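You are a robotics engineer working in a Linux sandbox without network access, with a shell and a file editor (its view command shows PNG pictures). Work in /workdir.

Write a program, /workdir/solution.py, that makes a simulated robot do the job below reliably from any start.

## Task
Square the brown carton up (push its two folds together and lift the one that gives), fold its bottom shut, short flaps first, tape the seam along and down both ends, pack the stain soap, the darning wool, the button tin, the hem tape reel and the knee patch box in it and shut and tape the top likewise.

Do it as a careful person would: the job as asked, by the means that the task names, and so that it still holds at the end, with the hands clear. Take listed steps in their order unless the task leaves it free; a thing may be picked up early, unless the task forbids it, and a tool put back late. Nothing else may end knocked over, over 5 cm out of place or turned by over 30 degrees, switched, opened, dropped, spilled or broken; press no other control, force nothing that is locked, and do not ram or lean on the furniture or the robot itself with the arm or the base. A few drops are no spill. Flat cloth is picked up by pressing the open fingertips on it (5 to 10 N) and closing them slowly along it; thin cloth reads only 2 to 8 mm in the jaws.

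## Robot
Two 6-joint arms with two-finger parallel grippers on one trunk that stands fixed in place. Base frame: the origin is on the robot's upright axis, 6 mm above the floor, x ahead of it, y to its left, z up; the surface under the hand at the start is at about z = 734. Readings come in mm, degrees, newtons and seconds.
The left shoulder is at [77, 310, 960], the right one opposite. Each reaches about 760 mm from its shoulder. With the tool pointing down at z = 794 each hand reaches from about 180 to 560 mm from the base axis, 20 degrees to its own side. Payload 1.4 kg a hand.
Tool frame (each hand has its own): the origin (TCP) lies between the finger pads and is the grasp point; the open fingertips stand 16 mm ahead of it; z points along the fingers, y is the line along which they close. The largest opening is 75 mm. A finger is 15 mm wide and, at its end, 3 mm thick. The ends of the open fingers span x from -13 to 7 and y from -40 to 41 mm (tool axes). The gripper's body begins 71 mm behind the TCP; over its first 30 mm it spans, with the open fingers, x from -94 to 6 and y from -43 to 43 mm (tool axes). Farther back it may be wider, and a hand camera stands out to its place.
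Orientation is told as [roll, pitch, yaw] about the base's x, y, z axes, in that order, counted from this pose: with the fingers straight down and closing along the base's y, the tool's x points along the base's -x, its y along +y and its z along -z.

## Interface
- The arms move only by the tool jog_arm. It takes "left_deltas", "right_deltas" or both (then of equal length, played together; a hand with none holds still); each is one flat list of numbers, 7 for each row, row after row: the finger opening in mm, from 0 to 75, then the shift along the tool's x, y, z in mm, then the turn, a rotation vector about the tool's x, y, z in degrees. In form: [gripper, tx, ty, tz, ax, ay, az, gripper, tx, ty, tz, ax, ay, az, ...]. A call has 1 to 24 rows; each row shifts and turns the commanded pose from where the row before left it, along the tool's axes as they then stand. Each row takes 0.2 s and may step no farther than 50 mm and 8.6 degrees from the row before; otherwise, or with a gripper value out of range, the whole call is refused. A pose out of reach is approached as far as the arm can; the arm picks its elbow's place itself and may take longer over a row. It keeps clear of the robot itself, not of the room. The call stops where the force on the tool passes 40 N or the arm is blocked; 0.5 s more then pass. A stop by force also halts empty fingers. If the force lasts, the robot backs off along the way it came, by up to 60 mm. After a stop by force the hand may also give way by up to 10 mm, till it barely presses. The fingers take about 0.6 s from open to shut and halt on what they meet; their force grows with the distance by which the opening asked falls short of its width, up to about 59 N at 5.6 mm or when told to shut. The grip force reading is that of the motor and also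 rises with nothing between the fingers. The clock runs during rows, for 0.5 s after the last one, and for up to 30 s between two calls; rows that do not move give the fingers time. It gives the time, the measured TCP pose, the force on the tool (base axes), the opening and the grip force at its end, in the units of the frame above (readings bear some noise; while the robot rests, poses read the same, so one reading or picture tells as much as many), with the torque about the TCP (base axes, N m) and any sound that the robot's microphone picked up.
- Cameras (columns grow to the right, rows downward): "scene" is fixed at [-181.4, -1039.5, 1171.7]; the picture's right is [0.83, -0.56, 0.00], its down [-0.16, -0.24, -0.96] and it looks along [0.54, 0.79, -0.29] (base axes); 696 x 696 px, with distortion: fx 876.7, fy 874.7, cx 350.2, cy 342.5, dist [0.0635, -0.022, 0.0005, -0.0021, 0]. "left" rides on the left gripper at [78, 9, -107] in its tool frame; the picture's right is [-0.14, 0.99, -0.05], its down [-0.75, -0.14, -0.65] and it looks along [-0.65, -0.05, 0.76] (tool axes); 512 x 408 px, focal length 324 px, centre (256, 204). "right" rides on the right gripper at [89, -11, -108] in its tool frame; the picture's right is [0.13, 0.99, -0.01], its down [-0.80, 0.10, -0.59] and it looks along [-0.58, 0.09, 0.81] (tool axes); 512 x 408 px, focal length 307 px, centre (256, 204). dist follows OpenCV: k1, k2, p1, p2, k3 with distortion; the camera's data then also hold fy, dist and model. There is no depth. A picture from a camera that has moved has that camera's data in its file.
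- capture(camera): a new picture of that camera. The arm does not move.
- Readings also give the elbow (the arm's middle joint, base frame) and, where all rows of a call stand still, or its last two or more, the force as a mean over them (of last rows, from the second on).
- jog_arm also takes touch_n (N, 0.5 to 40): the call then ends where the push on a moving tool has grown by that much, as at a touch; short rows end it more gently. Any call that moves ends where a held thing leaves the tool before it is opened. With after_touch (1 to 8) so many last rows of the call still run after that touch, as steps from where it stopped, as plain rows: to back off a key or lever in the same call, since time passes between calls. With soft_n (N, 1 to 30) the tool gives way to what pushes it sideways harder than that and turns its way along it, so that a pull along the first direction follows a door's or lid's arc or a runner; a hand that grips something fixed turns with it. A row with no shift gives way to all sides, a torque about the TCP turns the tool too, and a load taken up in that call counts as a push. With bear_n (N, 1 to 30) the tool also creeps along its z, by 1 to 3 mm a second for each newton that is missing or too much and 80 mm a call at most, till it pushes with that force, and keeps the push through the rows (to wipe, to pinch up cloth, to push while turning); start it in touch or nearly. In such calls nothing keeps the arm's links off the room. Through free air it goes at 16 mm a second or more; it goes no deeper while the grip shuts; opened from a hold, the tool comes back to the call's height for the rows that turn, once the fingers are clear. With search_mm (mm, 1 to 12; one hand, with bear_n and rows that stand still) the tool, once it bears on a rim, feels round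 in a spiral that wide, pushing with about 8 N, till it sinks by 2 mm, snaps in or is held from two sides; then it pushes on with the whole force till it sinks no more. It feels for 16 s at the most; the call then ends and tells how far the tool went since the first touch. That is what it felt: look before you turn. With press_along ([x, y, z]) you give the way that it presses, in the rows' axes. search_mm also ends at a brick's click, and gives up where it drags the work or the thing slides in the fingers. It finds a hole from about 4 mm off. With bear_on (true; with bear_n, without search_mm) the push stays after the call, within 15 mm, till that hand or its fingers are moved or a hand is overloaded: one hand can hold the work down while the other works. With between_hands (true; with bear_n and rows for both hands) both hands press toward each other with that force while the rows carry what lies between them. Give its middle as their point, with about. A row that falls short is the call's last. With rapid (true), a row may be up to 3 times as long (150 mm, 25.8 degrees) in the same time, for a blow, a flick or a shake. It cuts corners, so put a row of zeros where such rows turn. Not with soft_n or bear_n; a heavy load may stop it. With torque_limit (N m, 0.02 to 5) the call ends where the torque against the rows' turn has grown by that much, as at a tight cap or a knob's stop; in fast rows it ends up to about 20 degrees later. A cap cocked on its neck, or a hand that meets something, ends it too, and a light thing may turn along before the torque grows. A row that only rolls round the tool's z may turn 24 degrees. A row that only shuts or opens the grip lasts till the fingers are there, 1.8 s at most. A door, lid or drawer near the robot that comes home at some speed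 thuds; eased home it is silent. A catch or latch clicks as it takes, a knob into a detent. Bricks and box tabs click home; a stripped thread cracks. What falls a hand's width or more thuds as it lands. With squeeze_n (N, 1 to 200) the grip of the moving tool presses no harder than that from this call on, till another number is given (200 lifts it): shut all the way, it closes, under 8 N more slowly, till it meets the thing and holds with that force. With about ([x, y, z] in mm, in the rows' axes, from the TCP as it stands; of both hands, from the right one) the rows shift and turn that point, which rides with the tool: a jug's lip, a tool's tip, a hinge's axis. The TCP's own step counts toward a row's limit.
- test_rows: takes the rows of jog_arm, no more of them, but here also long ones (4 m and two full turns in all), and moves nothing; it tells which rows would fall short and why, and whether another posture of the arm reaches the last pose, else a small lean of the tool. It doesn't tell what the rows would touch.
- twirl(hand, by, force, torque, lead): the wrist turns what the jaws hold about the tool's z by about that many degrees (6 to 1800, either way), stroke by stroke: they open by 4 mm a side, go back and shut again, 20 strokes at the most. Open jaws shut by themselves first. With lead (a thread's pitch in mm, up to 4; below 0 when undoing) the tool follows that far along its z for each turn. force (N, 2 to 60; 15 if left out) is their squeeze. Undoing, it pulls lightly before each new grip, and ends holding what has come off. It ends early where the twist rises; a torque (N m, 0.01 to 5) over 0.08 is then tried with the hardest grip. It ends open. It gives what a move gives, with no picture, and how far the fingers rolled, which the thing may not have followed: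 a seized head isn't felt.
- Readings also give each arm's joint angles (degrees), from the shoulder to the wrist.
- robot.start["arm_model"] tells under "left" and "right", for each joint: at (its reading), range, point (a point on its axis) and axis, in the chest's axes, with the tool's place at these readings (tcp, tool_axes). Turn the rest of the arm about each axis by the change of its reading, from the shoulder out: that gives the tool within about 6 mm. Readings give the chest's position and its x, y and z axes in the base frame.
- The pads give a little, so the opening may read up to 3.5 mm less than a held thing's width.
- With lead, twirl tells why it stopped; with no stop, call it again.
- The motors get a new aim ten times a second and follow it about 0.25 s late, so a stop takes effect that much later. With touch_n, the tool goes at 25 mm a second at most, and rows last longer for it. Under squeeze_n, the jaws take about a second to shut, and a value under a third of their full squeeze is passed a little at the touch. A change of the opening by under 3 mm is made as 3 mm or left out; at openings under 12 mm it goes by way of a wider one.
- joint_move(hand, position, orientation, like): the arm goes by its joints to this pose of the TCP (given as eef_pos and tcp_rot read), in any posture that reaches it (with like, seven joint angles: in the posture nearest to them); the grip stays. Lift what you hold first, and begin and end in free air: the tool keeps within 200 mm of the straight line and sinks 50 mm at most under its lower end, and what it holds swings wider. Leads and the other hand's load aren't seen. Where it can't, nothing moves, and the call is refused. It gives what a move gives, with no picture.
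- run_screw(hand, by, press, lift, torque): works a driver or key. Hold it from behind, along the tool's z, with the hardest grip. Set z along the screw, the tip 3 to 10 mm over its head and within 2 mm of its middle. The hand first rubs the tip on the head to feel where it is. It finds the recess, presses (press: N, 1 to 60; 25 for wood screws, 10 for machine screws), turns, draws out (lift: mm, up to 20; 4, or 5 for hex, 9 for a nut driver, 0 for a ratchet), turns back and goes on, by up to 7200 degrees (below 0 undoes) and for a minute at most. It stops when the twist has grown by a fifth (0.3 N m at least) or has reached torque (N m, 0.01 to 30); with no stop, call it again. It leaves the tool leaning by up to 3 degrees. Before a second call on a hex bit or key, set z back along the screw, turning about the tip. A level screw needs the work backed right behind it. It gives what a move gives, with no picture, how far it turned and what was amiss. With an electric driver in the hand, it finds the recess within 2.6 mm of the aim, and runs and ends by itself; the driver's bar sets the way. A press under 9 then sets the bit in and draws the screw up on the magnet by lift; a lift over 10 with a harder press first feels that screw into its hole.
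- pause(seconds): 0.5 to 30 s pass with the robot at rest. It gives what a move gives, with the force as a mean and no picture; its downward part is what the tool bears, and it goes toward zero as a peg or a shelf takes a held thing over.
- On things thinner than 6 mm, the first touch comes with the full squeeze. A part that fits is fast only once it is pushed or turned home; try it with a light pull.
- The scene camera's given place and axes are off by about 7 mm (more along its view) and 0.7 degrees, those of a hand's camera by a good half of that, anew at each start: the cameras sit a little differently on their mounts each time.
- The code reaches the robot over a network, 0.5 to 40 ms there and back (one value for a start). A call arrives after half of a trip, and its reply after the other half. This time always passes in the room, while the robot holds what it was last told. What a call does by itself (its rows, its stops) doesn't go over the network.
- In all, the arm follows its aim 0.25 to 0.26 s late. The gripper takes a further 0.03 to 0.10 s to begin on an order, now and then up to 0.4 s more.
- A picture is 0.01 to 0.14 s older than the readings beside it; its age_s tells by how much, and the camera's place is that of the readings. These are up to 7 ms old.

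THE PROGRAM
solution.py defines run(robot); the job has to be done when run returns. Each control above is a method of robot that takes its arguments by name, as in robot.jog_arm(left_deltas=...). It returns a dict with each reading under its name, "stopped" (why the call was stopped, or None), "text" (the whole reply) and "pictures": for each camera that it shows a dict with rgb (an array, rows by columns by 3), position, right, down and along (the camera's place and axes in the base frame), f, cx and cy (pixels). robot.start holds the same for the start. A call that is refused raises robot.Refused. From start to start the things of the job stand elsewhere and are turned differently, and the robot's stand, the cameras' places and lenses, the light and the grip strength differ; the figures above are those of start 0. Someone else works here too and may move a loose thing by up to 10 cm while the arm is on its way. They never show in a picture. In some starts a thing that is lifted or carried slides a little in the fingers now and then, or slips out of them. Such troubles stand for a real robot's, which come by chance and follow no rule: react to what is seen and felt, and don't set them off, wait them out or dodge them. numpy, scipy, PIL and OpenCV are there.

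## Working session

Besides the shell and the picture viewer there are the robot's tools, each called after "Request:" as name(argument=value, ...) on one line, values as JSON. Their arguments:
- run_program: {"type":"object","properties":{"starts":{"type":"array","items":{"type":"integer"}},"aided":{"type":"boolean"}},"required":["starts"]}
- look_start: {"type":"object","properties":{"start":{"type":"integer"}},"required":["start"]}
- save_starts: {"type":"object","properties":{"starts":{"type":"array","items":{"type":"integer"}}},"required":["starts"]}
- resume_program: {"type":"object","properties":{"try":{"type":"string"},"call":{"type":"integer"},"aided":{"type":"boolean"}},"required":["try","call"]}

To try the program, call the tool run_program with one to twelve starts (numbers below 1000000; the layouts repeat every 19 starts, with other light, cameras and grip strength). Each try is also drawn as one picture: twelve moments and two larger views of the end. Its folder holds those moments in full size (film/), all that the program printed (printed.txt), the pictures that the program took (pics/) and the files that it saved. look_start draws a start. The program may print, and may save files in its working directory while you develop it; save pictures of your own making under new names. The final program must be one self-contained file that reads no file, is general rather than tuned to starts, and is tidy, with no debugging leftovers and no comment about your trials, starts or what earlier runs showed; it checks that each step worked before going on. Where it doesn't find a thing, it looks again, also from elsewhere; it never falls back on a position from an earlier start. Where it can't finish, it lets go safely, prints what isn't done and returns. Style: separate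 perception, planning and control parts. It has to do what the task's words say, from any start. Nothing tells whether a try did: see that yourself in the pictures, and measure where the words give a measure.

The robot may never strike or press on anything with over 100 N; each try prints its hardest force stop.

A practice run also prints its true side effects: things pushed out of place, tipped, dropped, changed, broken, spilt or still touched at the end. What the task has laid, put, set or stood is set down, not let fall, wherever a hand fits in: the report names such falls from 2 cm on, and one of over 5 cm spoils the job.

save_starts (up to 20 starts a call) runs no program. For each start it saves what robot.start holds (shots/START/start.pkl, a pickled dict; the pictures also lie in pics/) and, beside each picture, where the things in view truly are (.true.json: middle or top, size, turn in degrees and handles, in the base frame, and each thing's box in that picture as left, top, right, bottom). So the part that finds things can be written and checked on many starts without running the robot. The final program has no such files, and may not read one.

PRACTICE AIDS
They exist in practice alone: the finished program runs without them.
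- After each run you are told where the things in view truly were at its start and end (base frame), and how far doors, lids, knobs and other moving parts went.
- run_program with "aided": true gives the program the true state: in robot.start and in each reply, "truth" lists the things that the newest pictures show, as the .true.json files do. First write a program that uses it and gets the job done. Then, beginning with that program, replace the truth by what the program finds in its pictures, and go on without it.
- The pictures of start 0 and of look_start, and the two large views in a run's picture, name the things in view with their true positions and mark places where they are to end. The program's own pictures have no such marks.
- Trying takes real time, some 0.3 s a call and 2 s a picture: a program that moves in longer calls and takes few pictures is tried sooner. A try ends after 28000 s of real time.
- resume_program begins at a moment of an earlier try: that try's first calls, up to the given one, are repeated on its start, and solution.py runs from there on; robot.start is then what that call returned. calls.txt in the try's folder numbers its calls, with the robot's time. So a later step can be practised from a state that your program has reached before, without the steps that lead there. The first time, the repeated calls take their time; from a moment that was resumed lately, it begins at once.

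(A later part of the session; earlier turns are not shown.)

View /workdir/runs/082_start144/film.png

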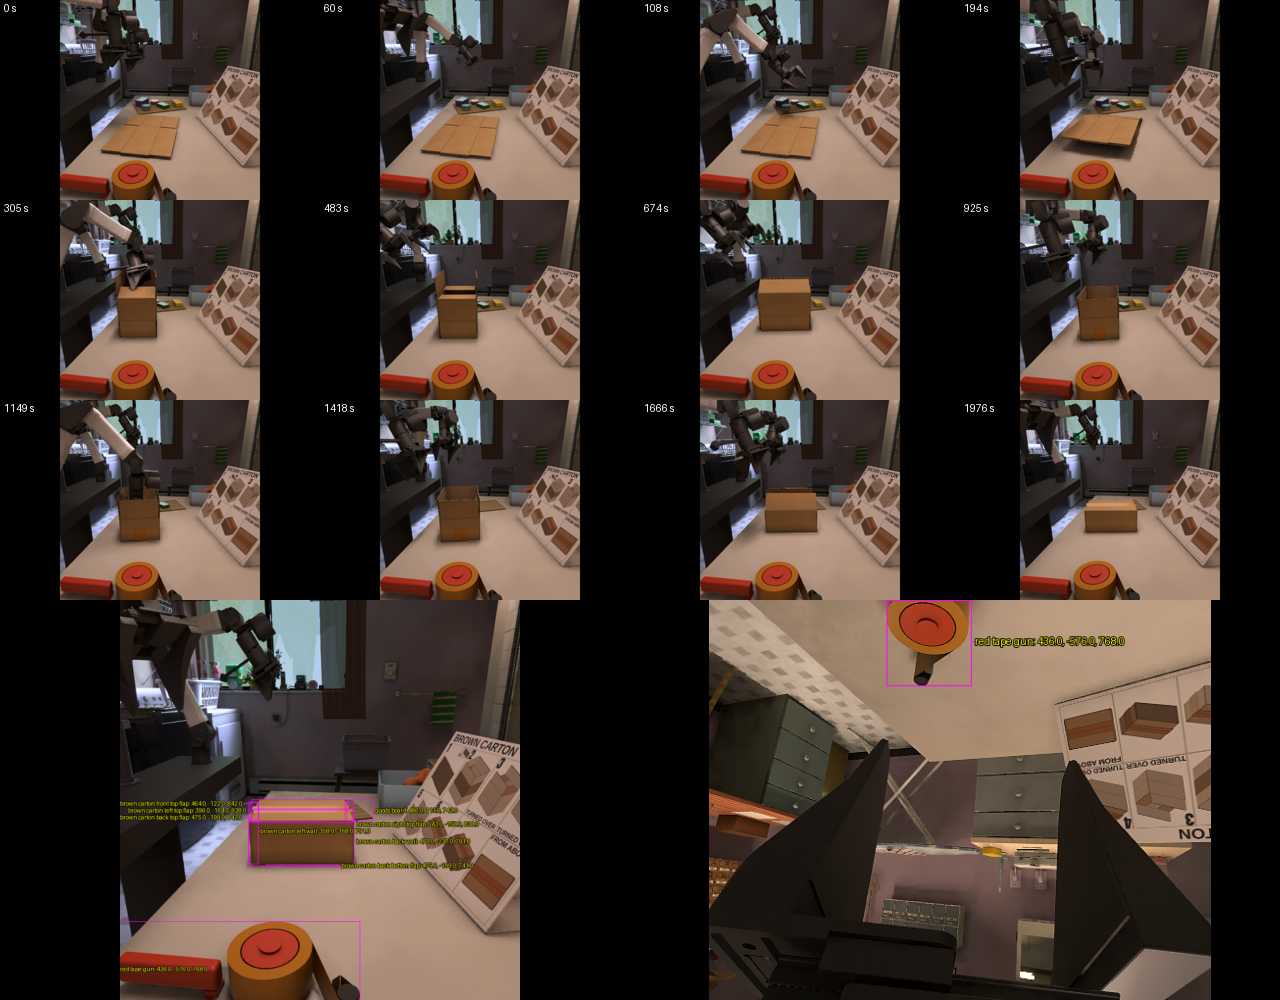

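Request:
run_program(starts=[150,151,152,153,154,155,156,157])

```text
start 150: the program ran to its end; ended at 2121 s after 991 calls; force stops 0; side effects: none; picture: runs/087_start150/film.png
truly, at the start (base frame, mm): stain soap middle [552.0, 25.0, 752.0], turned 116.0 degrees; brown carton inside top [416.0, -274.0, 811.0], turned -82.0 degrees; darning wool middle [460.0, -3.0, 758.0], turned 54.0 degrees; button tin middle [363.0, 1.0, 752.0], turned -107.0 degrees; hem tape reel middle [461.0, 111.0, 752.0], turned 20.0 degrees; knee patch box middle [378.0, 88.0, 749.0], turned -180.0 degrees; brown carton left bottom flap middle [372.0, -245.0, 741.0], turned to 0.0 degrees (shut 90.0, open 0.0); brown carton front bottom flap middle [372.0, -280.0, 734.0], turned to 0.0 degrees (shut 90.0, open 0.0); brown carton left wall middle [456.0, -234.0, 741.0], turned to 2.0 degrees (shut 90.0, open 0.0); brown carton back bottom flap middle [392.0, -429.0, 743.0], turned to 0.0 degrees (shut 90.0, open 0.0); brown carton left top flap middle [540.0, -222.0, 741.0], turned to 0.0 degrees (shut 90.0, open 0.0); brown carton back wall middle [480.0, -417.0, 743.0], turned to 178.0 degrees (shut 90.0, open 0.0); brown carton front top flap middle [548.0, -257.0, 734.0], turned to 0.0 degrees (shut 90.0, open 0.0); brown carton right bottom flap middle [401.0, -463.0, 737.0], turned to -0.0 degrees (shut 90.0, open 0.0); brown carton right wall middle [485.0, -452.0, 737.0], turned to 2.0 degrees (shut 90.0, open 0.0); brown carton back top flap middle [568.0, -405.0, 743.0], turned to 0.0 degrees (shut 90.0, open 0.0)
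truly, at the end (base frame, mm): brown carton middle [483.0, -99.0, 785.0], turned 1.0 degrees; brown carton left top flap middle [414.0, -175.0, 832.0], turned to 90.0 degrees (shut 90.0, open 0.0); brown carton back top flap middle [491.0, -214.0, 835.0], turned to 90.3 degrees (shut 90.0, open 0.0); brown carton left wall middle [376.0, -177.0, 785.0], turned to 87.5 degrees (shut 90.0, open 0.0); brown carton back wall middle [492.0, -252.0, 785.0], turned to 92.5 degrees (shut 90.0, open 0.0); brown carton front top flap middle [484.0, -137.0, 835.0], turned to 90.3 degrees (shut 90.0, open 0.0); red tape gun middle [402.0, -633.0, 761.0], turned -24.0 degrees; brown carton back bottom flap middle [491.0, -214.0, 734.0], turned to 90.0 degrees (shut 90.0, open 0.0)
truly, parts that move: brown carton left bottom flap turns from 90 (shut) to 0 (open) degrees: 0 at the start, 0 to 150.7 on the way, 89.7 at the end; brown carton front bottom flap turns from 90 (shut) to 0 (open) degrees: 0 at the start, -1.6 to 90.4 on the way, 90 at the end; brown carton left wall turns from 90 (shut) to 0 (open) degrees: 2 at the start, 2 to 135 on the way, 87.5 at the end; brown carton back bottom flap turns from 90 (shut) to 0 (open) degrees: 0 at the start, -12 to 90.3 on the way, 90 at the end; brown carton left top flap turns from 90 (shut) to 0 (open) degrees: 0 at the start, 0 to 148.6 on the way, 90 at the end; brown carton back wall turns from 90 (shut) to 0 (open) degrees: 178 at the start, 45 to 178 on the way, 92.5 at the end; brown carton front top flap turns from 90 (shut) to 0 (open) degrees: 0 at the start, -1.2 to 90.3 on the way, 90.3 at the end; brown carton right bottom flap turns from 90 (shut) to 0 (open) degrees: -0 at the start, -0 to 150.7 on the way, 89.7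 at the end
Setback: a move was cut short (stopped in row 8 (right hand): the held thing left the tool; the commanded pose is now the measured one).
Setback: the fingers did not get round the stain soap.
Setback: the fingers did not get round the stain soap.
The carton is packed and sealed.

start 151: the program ran to its end; ended at 1880 s after 867 calls; force stops 0; side effects: none; picture: runs/087_start151/film.png
truly, at the start (base frame, mm): brown carton middle [436.0, -278.0, 745.0], turned -91.0 degrees; stain soap middle [422.0, 54.0, 763.0], turned -92.0 degrees; brown carton inside top [391.0, -277.0, 822.0], turned -91.0 degrees; darning wool middle [478.0, -37.0, 769.0], turned -136.0 degrees; button tin middle [393.0, -18.0, 763.0], turned 170.0 degrees; hem tape reel middle [502.0, 55.0, 763.0], turned 165.0 degrees; knee patch box middle [588.0, -9.0, 760.0], turned 116.0 degrees; brown carton left bottom flap middle [351.0, -242.0, 751.0], turned to 0.0 degrees (shut 90.0, open 0.0); brown carton front bottom flap middle [347.0, -277.0, 745.0], turned to 0.0 degrees (shut 90.0, open 0.0); brown carton left wall middle [436.0, -243.0, 751.0], turned to 2.0 degrees (shut 90.0, open 0.0); brown carton back bottom flap middle [345.0, -427.0, 754.0], turned to 0.0 degrees (shut 90.0, open 0.0); brown carton right bottom flap middle [349.0, -462.0, 747.0], turned to -0.0 degrees (shut 90.0, open 0.0); brown carton back wall middle [434.0, -428.0, 754.0], turned to 178.0 degrees (shut 90.0, open 0.0); brown carton left top flap middle [521.0, -244.0, 751.0], turned to 0.0 degrees (shut 90.0, open 0.0); brown carton right wall middle [434.0, -463.0, 747.0], turned to 2.0 degrees (shut 90.0, open 0.0); brown carton front top flap middle [525.0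, -279.0, 745.0], turned to 0.0 degrees (shut 90.0, open 0.0)
truly, at the end (base frame, mm): brown carton middle [493.0, -137.0, 795.0], turned -7.0 degrees; brown carton left top flap middle [414.0, -203.0, 842.0], turned to 90.3 degrees (shut 90.0, open 0.0); brown carton back top flap middle [486.0, -252.0, 846.0], turned to 90.3 degrees (shut 90.0, open 0.0); brown carton left wall middle [376.0, -200.0, 795.0], turned to 87.4 degrees (shut 90.0, open 0.0); brown carton back wall middle [481.0, -290.0, 795.0], turned to 92.6 degrees (shut 90.0, open 0.0); brown carton front top flap middle [489.0, -175.0, 846.0], turned to 90.3 degrees (shut 90.0, open 0.0); red tape gun middle [322.0, -659.0, 772.0], turned -7.0 degrees; brown carton back bottom flap middle [486.0, -252.0, 745.0], turned to 90.0 degrees (shut 90.0, open 0.0)
truly, parts that move: brown carton left bottom flap turns from 90 (shut) to 0 (open) degrees: 0 at the start, -0.3 to 152.6 on the way, 89.7 at the end; brown carton front bottom flap turns from 90 (shut) to 0 (open) degrees: 0 at the start, -4.1 to 90.4 on the way, 90 at the end; brown carton left wall turns from 90 (shut) to 0 (open) degrees: 2 at the start, 2 to 135 on the way, 87.4 at the end; brown carton back bottom flap turns from 90 (shut) to 0 (open) degrees: 0 at the start, -17.4 to 90.4 on the way, 90 at the end; brown carton right bottom flap turns from 90 (shut) to 0 (open) degrees: -0 at the start, -0 to 153.3 on the way, 89.7 at the end; brown carton back wall turns from 90 (shut) to 0 (open) degrees: 178 at the start, 45 to 178 on the way, 92.6 at the end; brown carton left top flap turns from 90 (shut) to 0 (open) degrees: 0 at the start, 0 to 150.9 on the way, 90.3 at the end; brown carton right wall turns from 90 (shut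) to 0 (open) degrees: 2 at the start, 2 to 135 on the way, 87.4 at the end
The carton is packed and sealed.

start 152: the program ran to its end; ended at 1959 s after 888 calls; force stops 0; side effects: none; picture: runs/087_start152/film.png
truly, at the start (base frame, mm): stain soap middle [551.0, 109.0, 758.0], turned -174.0 degrees; brown carton inside top [454.0, -152.0, 817.0], turned -72.0 degrees; darning wool middle [459.0, 69.0, 764.0], turned 110.0 degrees; button tin middle [356.0, 53.0, 758.0], turned -112.0 degrees; hem tape reel middle [458.0, 171.0, 758.0], turned 121.0 degrees; knee patch box middle [358.0, 139.0, 755.0], turned -122.0 degrees; brown carton left bottom flap middle [405.0, -131.0, 746.0], turned to 0.0 degrees (shut 90.0, open 0.0); brown carton front bottom flap middle [412.0, -166.0, 740.0], turned to 0.0 degrees (shut 90.0, open 0.0); brown carton left wall middle [486.0, -105.0, 746.0], turned to 2.0 degrees (shut 90.0, open 0.0); brown carton back bottom flap middle [458.0, -308.0, 749.0], turned to 0.0 degrees (shut 90.0, open 0.0); brown carton right bottom flap middle [472.0, -341.0, 743.0], turned to -0.0 degrees (shut 90.0, open 0.0); brown carton back wall middle [542.0, -281.0, 749.0], turned to 178.0 degrees (shut 90.0, open 0.0); brown carton left top flap middle [567.0, -79.0, 746.0], turned to 0.0 degrees (shut 90.0, open 0.0); brown carton front top flap middle [581.0, -111.0, 740.0], turned to 0.0 degrees (shut 90.0, open 0.0); brown carton right wall middle [553.0, -315.0, 743.0], turned to 2.0 degrees (shut 90.0, open 0.0); goods board middle [461.0, 110.0, 741.0], turned -85.0 degrees
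truly, at the end (base frame, mm): brown carton middle [479.0, -114.0, 791.0], turned 0.0 degrees; brown carton left top flap middle [408.0, -189.0, 837.0], turned to 90.3 degrees (shut 90.0, open 0.0); brown carton back top flap middle [484.0, -229.0, 841.0], turned to 90.3 degrees (shut 90.0, open 0.0); brown carton left wall middle [370.0, -190.0, 791.0], turned to 87.6 degrees (shut 90.0, open 0.0); brown carton back wall middle [484.0, -267.0, 791.0], turned to 92.4 degrees (shut 90.0, open 0.0); brown carton front top flap middle [479.0, -152.0, 841.0], turned to 90.3 degrees (shut 90.0, open 0.0); red tape gun middle [486.0, -555.0, 767.0], turned -7.0 degrees; goods board middle [461.0, 110.0, 741.0], turned -85.0 degrees; brown carton back bottom flap middle [484.0, -229.0, 740.0], turned to 90.0 degrees (shut 90.0, open 0.0)
truly, parts that move: brown carton left bottom flap turns from 90 (shut) to 0 (open) degrees: 0 at the start, 0 to 152.3 on the way, 89.7 at the end; brown carton front bottom flap turns from 90 (shut) to 0 (open) degrees: 0 at the start, -4.9 to 90.4 on the way, 90 at the end; brown carton left wall turns from 90 (shut) to 0 (open) degrees: 2 at the start, 2 to 135 on the way, 87.6 at the end; brown carton back bottom flap turns from 90 (shut) to 0 (open) degrees: 0 at the start, -11 to 90.4 on the way, 90 at the end; brown carton right bottom flap turns from 90 (shut) to 0 (open) degrees: -0 at the start, -0 to 151.4 on the way, 89.7 at the end; brown carton back wall turns from 90 (shut) to 0 (open) degrees: 178 at the start, 45 to 178 on the way, 92.4 at the end; brown carton left top flap turns from 90 (shut) to 0 (open) degrees: 0 at the start, 0 to 150.8 on the way, 90.3 at the end; brown carton front top flap turns from 90 (shut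) to 0 (open) degrees: 0 at the start, -0.7 to 90.4 on the way, 90.3 at the end
The carton is packed and sealed.

start 153: the program ran to its end; ended at 1311 s after 644 calls; force stops 0; side effects: none; picture: runs/087_start153/film.png
truly, at the start (base frame, mm): stain soap middle [466.0, 32.0, 755.0], turned -96.0 degrees; brown carton inside top [409.0, -153.0, 814.0], turned -117.0 degrees; darning wool middle [561.0, 55.0, 761.0], turned 8.0 degrees; button tin middle [335.0, 49.0, 755.0], turned 97.0 degrees; hem tape reel middle [454.0, 135.0, 755.0], turned -34.0 degrees; knee patch box middle [373.0, 132.0, 752.0], turned -39.0 degrees; brown carton back bottom flap middle [302.0, -267.0, 746.0], turned to 0.0 degrees (shut 90.0, open 0.0); brown carton back wall middle [381.0, -307.0, 746.0], turned to 178.0 degrees (shut 90.0, open 0.0); brown carton front bottom flap middle [370.0, -133.0, 737.0], turned to 0.0 degrees (shut 90.0, open 0.0); brown carton right bottom flap middle [290.0, -300.0, 740.0], turned to -0.0 degrees (shut 90.0, open 0.0); brown carton left bottom flap middle [389.0, -104.0, 744.0], turned to 0.0 degrees (shut 90.0, open 0.0); brown carton right wall middle [365.0, -339.0, 740.0], turned to 2.0 degrees (shut 90.0, open 0.0); brown carton left wall middle [465.0, -142.0, 744.0], turned to 2.0 degrees (shut 90.0, open 0.0); goods board middle [457.0, 82.0, 738.0], turned -94.0 degrees; brown carton back top flap middle [460.0, -348.0, 746.0], turned to 0.0 degrees (shut 90.0, open 0.0); brown carton right top flap middle [441.0, -377.0, 740.0], turned to -0.0 degrees (shut 90.0, open 0.0)
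truly, at the end (base frame, mm): brown carton middle [505.0, -243.0, 788.0], turned -86.0 degrees; stain soap middle [462.0, -245.0, 755.0], turned 3.0 degrees; button tin middle [337.0, 52.0, 755.0], turned 51.0 degrees; hem tape reel middle [456.0, 134.0, 755.0], turned -34.0 degrees; knee patch box middle [376.0, 129.0, 752.0], turned -38.0 degrees; brown carton back top flap middle [352.0, -260.0, 877.0], turned to -0.1 degrees (shut 90.0, open 0.0); brown carton right top flap middle [437.0, -363.0, 873.0], turned to -0.1 degrees (shut 90.0, open 0.0); brown carton back wall middle [352.0, -260.0, 788.0], turned to 92.6 degrees (shut 90.0, open 0.0); brown carton right wall middle [436.0, -363.0, 788.0], turned to 87.4 degrees (shut 90.0, open 0.0); brown carton front top flap middle [506.0, -243.0, 877.0], turned to -1.1 degrees (shut 90.0, open 0.0); brown carton right bottom flap middle [432.0, -325.0, 741.0], turned to 90.0 degrees (shut 90.0, open 0.0); brown carton back bottom flap middle [390.0, -258.0, 737.0], turned to 90.3 degrees (shut 90.0, open 0.0); brown carton left top flap middle [417.0, -112.0, 860.0], turned to -48.7 degrees (shut 90.0, open 0.0); red tape gun middle [409.0, -594.0, 764.0], turned 0.0 degrees; brown carton left wall middle [421.0, -140.0, 788.0], turned to 87.4 degrees (shut 90.0, open 0.0); goods board middle [461.0, 81.0, 738.0], turned -93.0 degrees
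truly, parts that move: brown carton back bottom flap turns from 90 (shut) to 0 (open) degrees: 0 at the start, -13.1 to 90.4 on the way, 90.3 at the end; brown carton back wall turns from 90 (shut) to 0 (open) degrees: 178 at the start, 45 to 178 on the way, 92.6 at the end; brown carton front bottom flap turns from 90 (shut) to 0 (open) degrees: 0 at the start, -3.9 to 90.4 on the way, 90.2 at the end; brown carton right bottom flap turns from 90 (shut) to 0 (open) degrees: -0 at the start, -0 to 153 on the way, 90 at the end; brown carton left bottom flap turns from 90 (shut) to 0 (open) degrees: 0 at the start, -3 to 155.2 on the way, 89.9 at the end; brown carton right wall turns from 90 (shut) to 0 (open) degrees: 2 at the start, 2 to 135 on the way, 87.4 at the end; brown carton left wall turns from 90 (shut) to 0 (open) degrees: 2 at the start, 2 to 135 on the way, 87.4 at the end; brown carton back top flap turns from 90 (shut) to 0 (open) degrees: 0 at the start, -0.1 to 6.4 on the way, -0.1 at the end
Setback: no posture was found to put the button tin in the carton.
Setback: no posture was found to put the button tin in the carton.
Setback: no posture was found to put the button tin in the carton.
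Setback: no posture was found to put the button tin in the carton.
Setback: no posture was found to put the button tin in the carton.
Setback: no posture was found to put the button tin in the carton.
Setback: no posture was found to put the button tin in the carton.
Setback: no posture was found to put the button tin in the carton.
Setback: no posture was found to put the button tin in the carton.
Setback: no posture was found to put the button tin in the carton.
Setback: no posture was found to put the button tin in the carton.
Setback: no posture was found to put the button tin in the carton.
Setback: no posture was found to put the button tin in the carton.
Not done: pack the goods, fold the top shut, tape the top (the button tin is not in the carton).

start 154: the program ran to its end; ended at 1882 s after 861 calls; force stops 0; side effects: none; picture: runs/087_start154/film.png
truly, at the start (base frame, mm): stain soap middle [464.0, 35.0, 758.0], turned -59.0 degrees; brown carton inside top [449.0, -172.0, 816.0], turned -104.0 degrees; darning wool middle [369.0, 96.0, 764.0], turned -112.0 degrees; button tin middle [374.0, 11.0, 757.0], turned 32.0 degrees; hem tape reel middle [453.0, 136.0, 758.0], turned 9.0 degrees; knee patch box middle [564.0, 79.0, 755.0], turned -171.0 degrees; brown carton back bottom flap middle [370.0, -307.0, 749.0], turned to 0.0 degrees (shut 90.0, open 0.0); brown carton front bottom flap middle [406.0, -162.0, 740.0], turned to 0.0 degrees (shut 90.0, open 0.0); brown carton right bottom flap middle [366.0, -342.0, 742.0], turned to -0.0 degrees (shut 90.0, open 0.0); brown carton left bottom flap middle [418.0, -128.0, 746.0], turned to 0.0 degrees (shut 90.0, open 0.0); brown carton back wall middle [457.0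, -328.0, 749.0], turned to 178.0 degrees (shut 90.0, open 0.0); brown carton right wall middle [448.0, -362.0, 742.0], turned to 2.0 degrees (shut 90.0, open 0.0); brown carton left wall middle [500.0, -148.0, 746.0], turned to 2.0 degrees (shut 90.0, open 0.0); brown carton back top flap middle [543.0, -349.0, 749.0], turned to 0.0 degrees (shut 90.0, open 0.0); brown carton right top flap middle [531.0, -382.0, 742.0], turned to -0.0 degrees (shut 90.0, open 0.0); brown carton front top flap middle [578.0, -203.0, 740.0], turned to 0.0 degrees (shut 90.0, open 0.0)
truly, at the end (base frame, mm): brown carton middle [481.0, -87.0, 790.0], turned 3.0 degrees; brown carton left top flap middle [415.0, -166.0, 837.0], turned to 90.0 degrees (shut 90.0, open 0.0); brown carton back top flap middle [493.0, -202.0, 841.0], turned to 90.3 degrees (shut 90.0, open 0.0); brown carton left wall middle [377.0, -169.0, 790.0], turned to 87.4 degrees (shut 90.0, open 0.0); brown carton back wall middle [495.0, -240.0, 790.0], turned to 92.6 degrees (shut 90.0, open 0.0); red tape gun middle [430.0, -588.0, 767.0], turned -1.0 degrees; brown carton front top flap middle [483.0, -125.0, 841.0], turned to 90.3 degrees (shut 90.0, open 0.0)
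truly, parts that move: brown carton back bottom flap turns from 90 (shut) to 0 (open) degrees: 0 at the start, -15.2 to 90.4 on the way, 90 at the end; brown carton front bottom flap turns from 90 (shut) to 0 (open) degrees: 0 at the start, -4 to 90.4 on the way, 90 at the end; brown carton right bottom flap turns from 90 (shut) to 0 (open) degrees: -0 at the start, -0 to 152.7 on the way, 89.7 at the end; brown carton left bottom flap turns from 90 (shut) to 0 (open) degrees: 0 at the start, 0 to 152.5 on the way, 89.7 at the end; brown carton back wall turns from 90 (shut) to 0 (open) degrees: 178 at the start, 45 to 178 on the way, 92.6 at the end; brown carton right wall turns from 90 (shut) to 0 (open) degrees: 2 at the start, 2 to 135 on the way, 87.4 at the end; brown carton left wall turns from 90 (shut) to 0 (open) degrees: 2 at the start, 2 to 135 on the way, 87.4 at the end; brown carton back top flap turns from 90 (shut) to 0 (open) degrees: 0 at the start, -1.9 to 90.3 on the way, 90.3 at the end
The carton is packed and sealed.

start 155: the program ran to its end; ended at 1830 s after 854 calls; force stops 0; side effects: none; picture: runs/087_start155/film.png
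truly, at the start (base frame, mm): stain soap middle [578.0, 30.0, 768.0], turned 43.0 degrees; brown carton inside top [375.0, -216.0, 827.0], turned -99.0 degrees; darning wool middle [480.0, -8.0, 774.0], turned 47.0 degrees; button tin middle [387.0, -15.0, 768.0], turned -169.0 degrees; hem tape reel middle [507.0, 75.0, 768.0], turned 131.0 degrees; knee patch box middle [390.0, 68.0, 765.0], turned -131.0 degrees; brown carton back bottom flap middle [307.0, -356.0, 759.0], turned to 0.0 degrees (shut 90.0, open 0.0); brown carton front bottom flap middle [332.0, -209.0, 750.0], turned to 0.0 degrees (shut 90.0, open 0.0); brown carton back wall middle [395.0, -371.0, 759.0], turned to 178.0 degrees (shut 90.0, open 0.0); brown carton right bottom flap middle [305.0, -392.0, 753.0], turned to -0.0 degrees (shut 90.0, open 0.0); brown carton left bottom flap middle [341.0, -175.0, 757.0], turned to 0.0 degrees (shut 90.0, open 0.0); brown carton right wall middle [389.0, -406.0, 753.0], turned to 2.0 degrees (shut 90.0, open 0.0); brown carton left wall middle [425.0, -188.0, 757.0], turned to 2.0 degrees (shut 90.0, open 0.0); brown carton back top flap middle [483.0, -385.0, 759.0], turned to 0.0 degrees (shut 90.0, open 0.0); brown carton front top flap middle [507.0, -237.0, 750.0], turned to 0.0 degrees (shut 90.0, open 0.0); brown carton right top flap middle [473.0, -419.0, 753.0], turned to -0.0 degrees (shut 90.0, open 0.0)
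truly, at the end (base frame, mm): brown carton middle [491.0, -115.0, 801.0], turned -2.0 degrees; brown carton left top flap middle [417.0, -188.0, 847.0], turned to 90.0 degrees (shut 90.0, open 0.0); brown carton back top flap middle [491.0, -230.0, 851.0], turned to 90.3 degrees (shut 90.0, open 0.0); brown carton left wall middle [378.0, -187.0, 801.0], turned to 88.2 degrees (shut 90.0, open 0.0); brown carton back wall middle [490.0, -268.0, 801.0], turned to 91.8 degrees (shut 90.0, open 0.0); red tape gun middle [358.0, -616.0, 777.0], turned -2.0 degrees; brown carton front top flap middle [490.0, -153.0, 851.0], turned to 90.3 degrees (shut 90.0, open 0.0); brown carton back bottom flap middle [491.0, -230.0, 750.0], turned to 90.0 degrees (shut 90.0, open 0.0)
truly, parts that move: brown carton back bottom flap turns from 90 (shut) to 0 (open) degrees: 0 at the start, -19.2 to 90.4 on the way, 90 at the end; brown carton front bottom flap turns from 90 (shut) to 0 (open) degrees: 0 at the start, -4.3 to 90.4 on the way, 90 at the end; brown carton back wall turns from 90 (shut) to 0 (open) degrees: 178 at the start, 45 to 178 on the way, 91.8 at the end; brown carton right bottom flap turns from 90 (shut) to 0 (open) degrees: -0 at the start, -0 to 152.1 on the way, 89.7 at the end; brown carton left bottom flap turns from 90 (shut) to 0 (open) degrees: 0 at the start, 0 to 152.1 on the way, 89.7 at the end; brown carton right wall turns from 90 (shut) to 0 (open) degrees: 2 at the start, 2 to 135 on the way, 88.2 at the end; brown carton left wall turns from 90 (shut) to 0 (open) degrees: 2 at the start, 2 to 135 on the way, 88.2 at the end; brown carton back top flap turns from 90 (shut) to 0 (open) degrees: 0 at the start, -1.2 to 90.3 on the way, 90.3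 at the end
The carton is packed and sealed.

start 156: the program ran to its end; ended at 1927 s after 892 calls; force stops 0; side effects: none; picture: runs/087_start156/film.png
truly, at the start (base frame, mm): brown carton middle [520.0, -47.0, 748.0], turned -99.0 degrees; stain soap middle [547.0, 156.0, 767.0], turned -47.0 degrees; brown carton inside top [476.0, -40.0, 825.0], turned -99.0 degrees; darning wool middle [445.0, 144.0, 773.0], turned 94.0 degrees; button tin middle [357.0, 157.0, 766.0], turned 121.0 degrees; hem tape reel middle [463.0, 224.0, 767.0], turned -5.0 degrees; knee patch box middle [381.0, 236.0, 764.0], turned -175.0 degrees; goods board middle [451.0, 185.0, 750.0], turned -96.0 degrees; brown carton front bottom flap middle [433.0, -33.0, 748.0], turned to 0.0 degrees (shut 90.0, open 0.0); brown carton back bottom flap middle [409.0, -181.0, 758.0], turned to 0.0 degrees (shut 90.0, open 0.0); brown carton left bottom flap middle [442.0, 1.0, 755.0], turned to 0.0 degrees (shut 90.0, open 0.0); brown carton right bottom flap middle [407.0, -216.0, 751.0], turned to -0.0 degrees (shut 90.0, open 0.0); brown carton left wall middle [526.0, -12.0, 755.0], turned to 2.0 degrees (shut 90.0, open 0.0); brown carton back wall middle [496.0, -195.0, 758.0], turned to 178.0 degrees (shut 90.0, open 0.0); brown carton right wall middle [491.0, -230.0, 751.0], turned to 2.0 degrees (shut 90.0, open 0.0); brown carton left top flap middle [610.0, -26.0, 755.0], turned to 0.0 degrees (shut 90.0, open 0.0)
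truly, at the end (base frame, mm): brown carton middle [477.0, -114.0, 799.0], turned -1.0 degrees; brown carton left top flap middle [404.0, -189.0, 846.0], turned to 90.5 degrees (shut 90.0, open 0.0); brown carton back top flap middle [478.0, -229.0, 850.0], turned to 90.3 degrees (shut 90.0, open 0.0); brown carton left wall middle [365.0, -189.0, 799.0], turned to 88.7 degrees (shut 90.0, open 0.0); brown carton back wall middle [478.0, -268.0, 799.0], turned to 91.3 degrees (shut 90.0, open 0.0); goods board middle [451.0, 185.0, 750.0], turned -96.0 degrees; brown carton front top flap middle [476.0, -152.0, 850.0], turned to 90.3 degrees (shut 90.0, open 0.0); brown carton back bottom flap middle [478.0, -229.0, 748.0], turned to 90.0 degrees (shut 90.0, open 0.0); red tape gun middle [552.0, -469.0, 776.0], turned 33.0 degrees
truly, parts that move: brown carton front bottom flap turns from 90 (shut) to 0 (open) degrees: 0 at the start, -3.8 to 90.4 on the way, 90 at the end; brown carton back bottom flap turns from 90 (shut) to 0 (open) degrees: 0 at the start, -10.8 to 90.4 on the way, 90 at the end; brown carton left bottom flap turns from 90 (shut) to 0 (open) degrees: 0 at the start, 0 to 150.9 on the way, 89.7 at the end; brown carton right bottom flap turns from 90 (shut) to 0 (open) degrees: -0 at the start, -0.3 to 148.9 on the way, 89.7 at the end; brown carton left wall turns from 90 (shut) to 0 (open) degrees: 2 at the start, 2 to 135 on the way, 88.7 at the end; brown carton back wall turns from 90 (shut) to 0 (open) degrees: 178 at the start, 45 to 178 on the way, 91.3 at the end; brown carton right wall turns from 90 (shut) to 0 (open) degrees: 2 at the start, 2 to 135 on the way, 88.7 at the end; brown carton left top flap turns from 90 (shut)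 to 0 (open) degrees: 0 at the start, 0 to 150.5 on the way, 90.5 at the end
The carton is packed and sealed.

start 157: the program ran to its end; ended at 2035 s after 969 calls; force stops 0; side effects: none; picture: runs/087_start157/film.png
truly, at the start (base frame, mm): stain soap middle [377.0, 186.0, 754.0], turned 97.0 degrees; brown carton inside top [424.0, -112.0, 812.0], turned -97.0 degrees; darning wool middle [451.0, 122.0, 760.0], turned -119.0 degrees; button tin middle [349.0, 96.0, 753.0], turned 165.0 degrees; hem tape reel middle [455.0, 202.0, 754.0], turned -130.0 degrees; knee patch box middle [558.0, 150.0, 751.0], turned 85.0 degrees; brown carton front bottom flap middle [380.0, -107.0, 736.0], turned to 0.0 degrees (shut 90.0, open 0.0); brown carton back bottom flap middle [361.0, -255.0, 745.0], turned to 0.0 degrees (shut 90.0, open 0.0); brown carton left bottom flap middle [389.0, -72.0, 742.0], turned to 0.0 degrees (shut 90.0, open 0.0); brown carton right bottom flap middle [360.0, -291.0, 738.0], turned to -0.0 degrees (shut 90.0, open 0.0); brown carton back wall middle [449.0, -267.0, 745.0], turned to 178.0 degrees (shut 90.0, open 0.0); brown carton left wall middle [473.0, -83.0, 742.0], turned to 2.0 degrees (shut 90.0, open 0.0); brown carton right wall middle [444.0, -302.0, 738.0], turned to 2.0 degrees (shut 90.0, open 0.0); brown carton left top flap middle [557.0, -94.0, 742.0], turned to 0.0 degrees (shut 90.0, open 0.0); brown carton front top flap middle [556.0, -130.0, 736.0], turned to 0.0 degrees (shut 90.0, open 0.0); brown carton back top flap middle [537.0, -278.0, 745.0], turned to 0.0 degrees (shut 90.0, open 0.0)
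truly, at the end (base frame, mm): brown carton middle [479.0, -100.0, 786.0], turned 1.0 degrees; brown carton left top flap middle [410.0, -176.0, 833.0], turned to 90.0 degrees (shut 90.0, open 0.0); brown carton back top flap middle [487.0, -215.0, 837.0], turned to 90.3 degrees (shut 90.0, open 0.0); brown carton left wall middle [372.0, -178.0, 786.0], turned to 87.4 degrees (shut 90.0, open 0.0); brown carton back wall middle [488.0, -253.0, 786.0], turned to 92.6 degrees (shut 90.0, open 0.0); red tape gun middle [487.0, -506.0, 763.0], turned 10.0 degrees; brown carton front top flap middle [480.0, -138.0, 837.0], turned to 90.3 degrees (shut 90.0, open 0.0); goods board middle [458.0, 139.0, 737.0], turned -90.0 degrees; brown carton back bottom flap middle [487.0, -215.0, 736.0], turned to 90.0 degrees (shut 90.0, open 0.0)
truly, parts that move: brown carton front bottom flap turns from 90 (shut) to 0 (open) degrees: 0 at the start, -4.2 to 90.4 on the way, 90 at the end; brown carton back bottom flap turns from 90 (shut) to 0 (open) degrees: 0 at the start, -10 to 90.4 on the way, 90 at the end; brown carton left bottom flap turns from 90 (shut) to 0 (open) degrees: 0 at the start, 0 to 153.8 on the way, 89.7 at the end; brown carton right bottom flap turns from 90 (shut) to 0 (open) degrees: -0 at the start, -0 to 151.1 on the way, 89.7 at the end; brown carton back wall turns from 90 (shut) to 0 (open) degrees: 178 at the start, 45 to 178 on the way, 92.6 at the end; brown carton left wall turns from 90 (shut) to 0 (open) degrees: 2 at the start, 2 to 135 on the way, 87.4 at the end; brown carton right wall turns from 90 (shut) to 0 (open) degrees: 2 at the start, 2 to 135 on the way, 87.4 at the end; brown carton left top flap turns from 90 (shut) to 0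 (open) degrees: 0 at the start, 0 to 146.7 on the way, 90 at the end
Setback: the tape parted too soon.
Setback: a move was cut short (stopped in row 7 (right hand): the held thing left the tool; the commanded pose is now the measured one).
The carton is packed and sealed.
```

View /workdir/runs/087_start153/film.png

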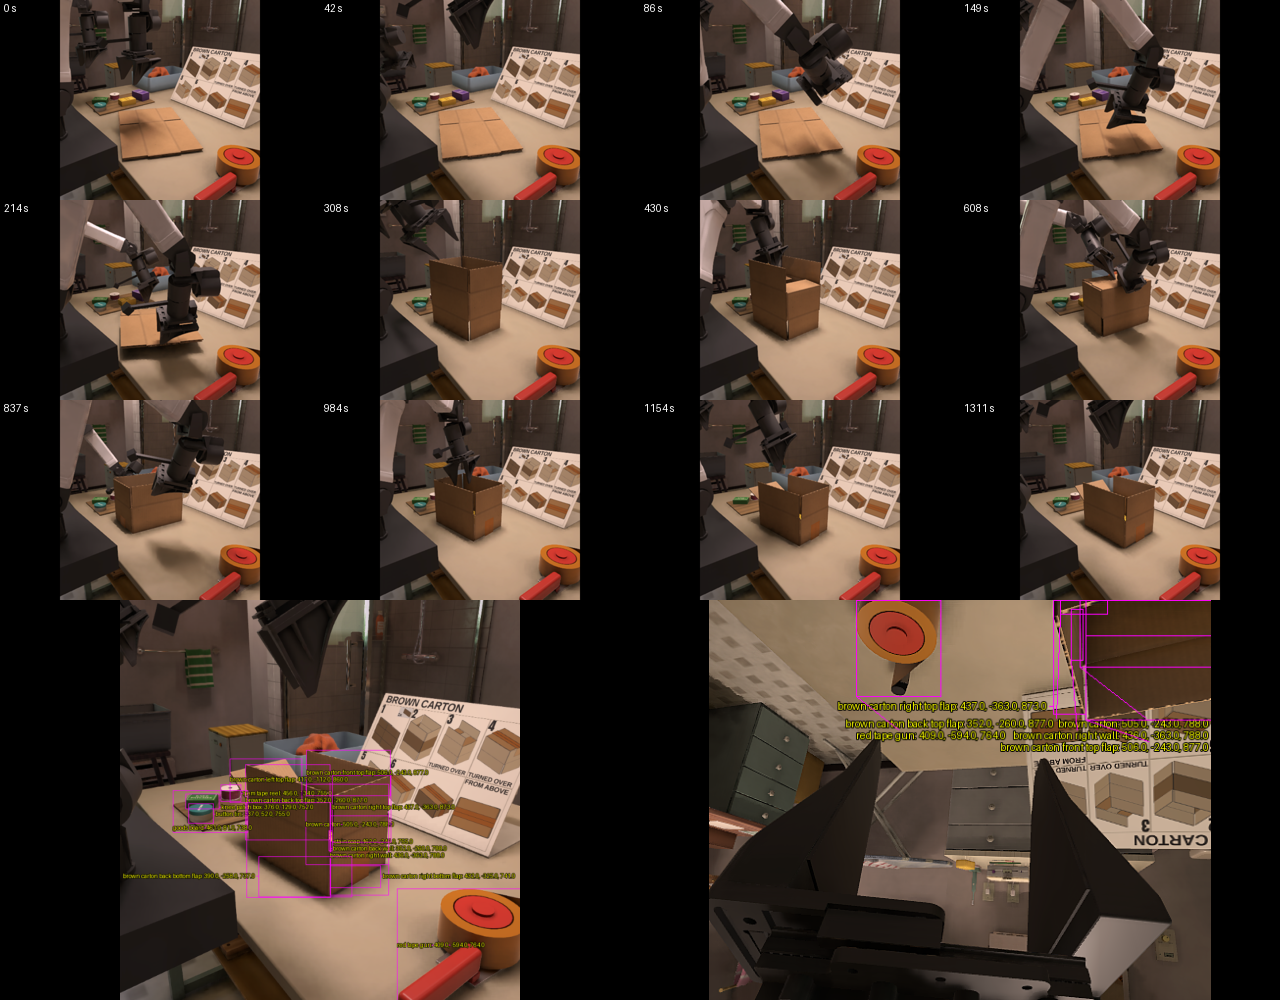

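```bash
cd /workdir; cat src/20_things.py; ls runs/087_start153/pics | wc -l
```

```text
# ============================================================== model: things

LENGTH, WIDTH, HEIGHT, FLAP, BOARD = 220, 150, 101.4, 75, 3.5
SHORT, LONG = (0, 2), (1, 3)
CARTON, GUN, TRAY = 'carton', 'tape gun', 'tray'


@dataclass(frozen=True)
class Carton:
    """Frame at the middle of the walls, x along the long ones, z toward the end being worked on.

    Walls 0 to 3 face +x, +y, -x, -y. A flap's angle is 0 in line with its wall and 90 when shut.
    """
    pose: np.ndarray
    corner: float = 90.0
    upper: tuple = (0, 0, 0, 0)
    lower: tuple = (0, 0, 0, 0)
    taped: bool = False
    name = CARTON

    def wall(self, k):
        """Frame in the middle of a wall: y outward, z as the carton's."""
        side = WIDTH / 2 * vec(cos(self.corner), sin(self.corner), 0)
        own = shift(side) if k % 2 else shift(LENGTH / 2, 0, 0) @ turn('z', self.corner - 180)
        return self.pose @ turn('z', 180 * (k // 2)) @ own @ shift(0, BOARD / 2, 0)

    def flap(self, k, angle=None, lower=False):
        """Frame on the middle of a flap's crease: y out of its outer face, z toward its free edge."""
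        if angle is None:
            angle = (self.lower if lower else self.upper)[k]
        rise = HEIGHT / 2 - (0 if k % 2 else 4)
        return self.wall(k) @ turn('y', 180 * lower) @ shift(0, 0, rise) @ turn('x', angle)

    def wall_block(self, k):
        half = vec(LENGTH, BOARD, HEIGHT) / 2 if k % 2 else vec(WIDTH, BOARD, HEIGHT - 8) / 2
        return Block(self.wall(k), half, 'card')

    def flap_block(self, k, angle=None, lower=False):
        return Block(self.flap(k, angle, lower) @ shift(0, 0, FLAP / 2),
                     vec((LENGTH if k % 2 else WIDTH) / 2 - 3, BOARD / 2, FLAP / 2), 'card')

    def blocks(self, without=()):
        return ([self.wall_block(k) for k in range(4)]
                + [self.flap_block(k, lower=True) for k in range(4)]
                + [self.flap_block(k) for k in range(4) if k not in without])

    def folded(self, flaps, angle):
        return replace(self, upper=tuple(angle if k in flaps else a for k, a in enumerate(self.upper)))

    @property
    def shut(self):
        """Only tape keeps the long flaps this far down."""
        return min(self.upper[k] for k in LONG) > 78

    def moved(self, pose):
        return replace(self, pose=pose)

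    def other_end(self):
        """The same carton, told from its other end."""
        def mirrored(angles):
            return angles[2], angles[1], angles[0], angles[3]
        return Carton(self.pose @ turn('y', 180), 180 - self.corner, mirrored(self.lower), mirrored(self.upper))

    @property
    def left_fold(self):
        """While it lies on its side: frame under the left fold, x to the right fold, z up."""
        along, up = LENGTH / 2 + WIDTH / 2 * cos(self.corner), BOARD + WIDTH / 2 * sin(self.corner)
        return self.pose @ turn('x', -90) @ shift(-along, 0, -up)

    def lying(self, left_fold, corner):
        carton = replace(self, pose=np.eye(4), corner=corner)
        return carton.moved(left_fold @ inv(carton.left_fold))

    @property
    def lid(self):
        """Frame on the middle of the shut long flaps, x along the seam toward the robot."""
        return self.pose @ shift(0, 0, (HEIGHT + BOARD) / 2) @ turn('z', 180 * (self.pose[..., 0, 0] > 0))


# The tape gun lies on its side: x runs from the handle to the roller, z up.
HANDLE, ROLL, ROLLER = vec(-93.5, -17.2, 0), vec(38.5, 7.5, 0), vec(141.5, -50.5, 0)
ROLLER_RADIUS = 12
GOODS = ('stain soap', 'darning wool', 'button tin', 'hem tape reel', 'knee patch box')
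SHAPES = {
    GUN: [Block(shift(HANDLE), vec(60, 9.5, 16), 'red'), Block(shift(ROLL), vec(54, 54, 23), 'tape', True),
          Block(shift(ROLL), vec(37, 37, 24), 'red', True), Block(shift(ROLLER), vec(12, 12, 26), None, True),
          Block(shift(118, -32, 0), vec(20, 14, 29))],
    TRAY: [Block(np.eye(4), vec(145, 95, 3), 'wood')],
    'stain soap': [Block(np.eye(4), vec(75, 45, 28) / 2, 'yellow')],
    'darning wool': [Block(np.eye(4), vec(80, 50, 40) / 2, 'purple')],
    'button tin': [Block(np.eye(4), vec(54, 54, 27) / 2, 'teal', True)],
    'hem tape reel': [Block(np.eye(4), vec(50, 50, 28) / 2, 'white', True)],
    'knee patch box': [Block(np.eye(4), vec(70, 45, 22) / 2, 'green')],
}


@dataclass(frozen=True)
class Thing:
    """A rigid thing; the goods are gripped across their y. A tipped box lies on its long side."""
    name: str
    pose: np.ndarray
    tipped: bool = False

    @property
    def shape(self):
        return [block._replace(half=block.half[[0, 2, 1]]) if self.tipped else block for block in SHAPES[self.name]]

    @property
    def half(self):
        return np.max([block.half for block in self.shape], 0)

    @property
    def handle(self):
        return place(self.shape[0].pose)

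    @property
    def round(self):
        return self.shape[0].drum

    @property
    def width(self):
        return 2 * self.shape[0].half[1]

    @property
    def weight(self):
        return 4.4 if self.name == GUN else .5

    @property
    def squeeze(self):
        return 200 if self.name == GUN else 22

    def moved(self, pose):
        return replace(self, pose=pose)

    def blocks(self):
        return [block._replace(pose=self.pose @ block.pose) for block in self.shape]

    def balls(self):
        """Balls that roughly fill the thing."""
        balls = []
        for pose, half, _, drum in self.blocks():
            radius = min(half.min(), 14)
            ring = np.arange(0, 360, 60)
            spots = np.r_[vec(cos(ring), sin(ring), 1), vec(sin(ring), cos(ring), -1)] if drum else CORNERS
            centres = apply(pose, np.unique((spots * (half - radius) / 2).round() * 2, axis=0))
            balls += [(*centre, radius) for centre in centres]
        return np.array(balls)


class Scene:
    """Where everything is believed to be, and where the work is done."""

    def __init__(self, floor, carton, things, palette=None):
        self.floor, self.carton, self.things, self.palette = floor, carton, things, palette
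        self.doubts = []        # other ways in which the carton may stand, till it is seen again
        self.gun_at_rest = None
        self.offered = set()    # goods that the left hand has been asked to pass on
        far = max(570, corners_of(carton.blocks())[:, 0].max()) + 70
        self.backdrop = Block(shift(far, 0, floor) @ turn('y', 25) @ shift(200, 0, 0), vec(200, 900, 330))
        tray_side = corners_of(things[TRAY].blocks())[:, 1].min()
        line = min(tray_side - 110, -170)
        self.sideways = 425, min(tray_side - 150, -195), -85
        self.upturned = 445, line, -13

    def blocks(self, without=None):
        """All but the carton."""
        bodies = [thing for name, thing in self.things.items() if name != without] + self.doubts
        return [self.backdrop] + [block for body in bodies for block in body.blocks()]

    def screens(self, without=CARTON):
        """The solid parts that may hide something from a camera."""
        return [block for body in (self.carton, *self.things.values()) for block in body.blocks()
                if block.paint and body.name not in (without, TRAY)]

    def standing(self, carton, x, y, yaw):
        """The carton upright on the table at that place."""
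        carton = carton.moved(shift(x, y, 0) @ turn('z', yaw))
        return carton.moved(shift(0, 0, self.floor - corners_of(carton.blocks())[:, 2].min()) @ carton.pose)

    def resting(self, thing):
        """The thing level on the table, or on the tray, the carton's bottom or packed goods if it is over them."""
        def within(body, half):
            return (np.abs(apply(inv(level(body.pose)), place(thing.pose)))[:2] < half[:2]).all()

        tray = self.things[TRAY]
        rise = 2 * max(tray.half[2] * within(tray, tray.half), BOARD * within(self.carton, vec(LENGTH, WIDTH) / 2))
        tops = [other.pose[2, 3] + other.half[2] for other in self.things.values()
                if other.name != thing.name and self.holds(other) and within(other, other.half + 14)]
        return thing.moved(level(thing.pose, max([self.floor + rise, *tops]) + thing.half[2]))

    def holds(self, thing):
        return (np.abs(apply(inv(self.carton.pose), place(thing.pose))) < vec(LENGTH, WIDTH, HEIGHT) / 2).all()

    def packed(self, thing):
        """Whether it lies in the carton where the short flaps pass it."""
        balls = thing.balls()
        flaps = [self.carton.flap_block(k, angle) for k in SHORT for angle in range(80, 141, 5)]
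        return self.holds(thing) and (block_distance(balls[:, :3], flaps) > balls[:, 3] - 4).all()
328
```

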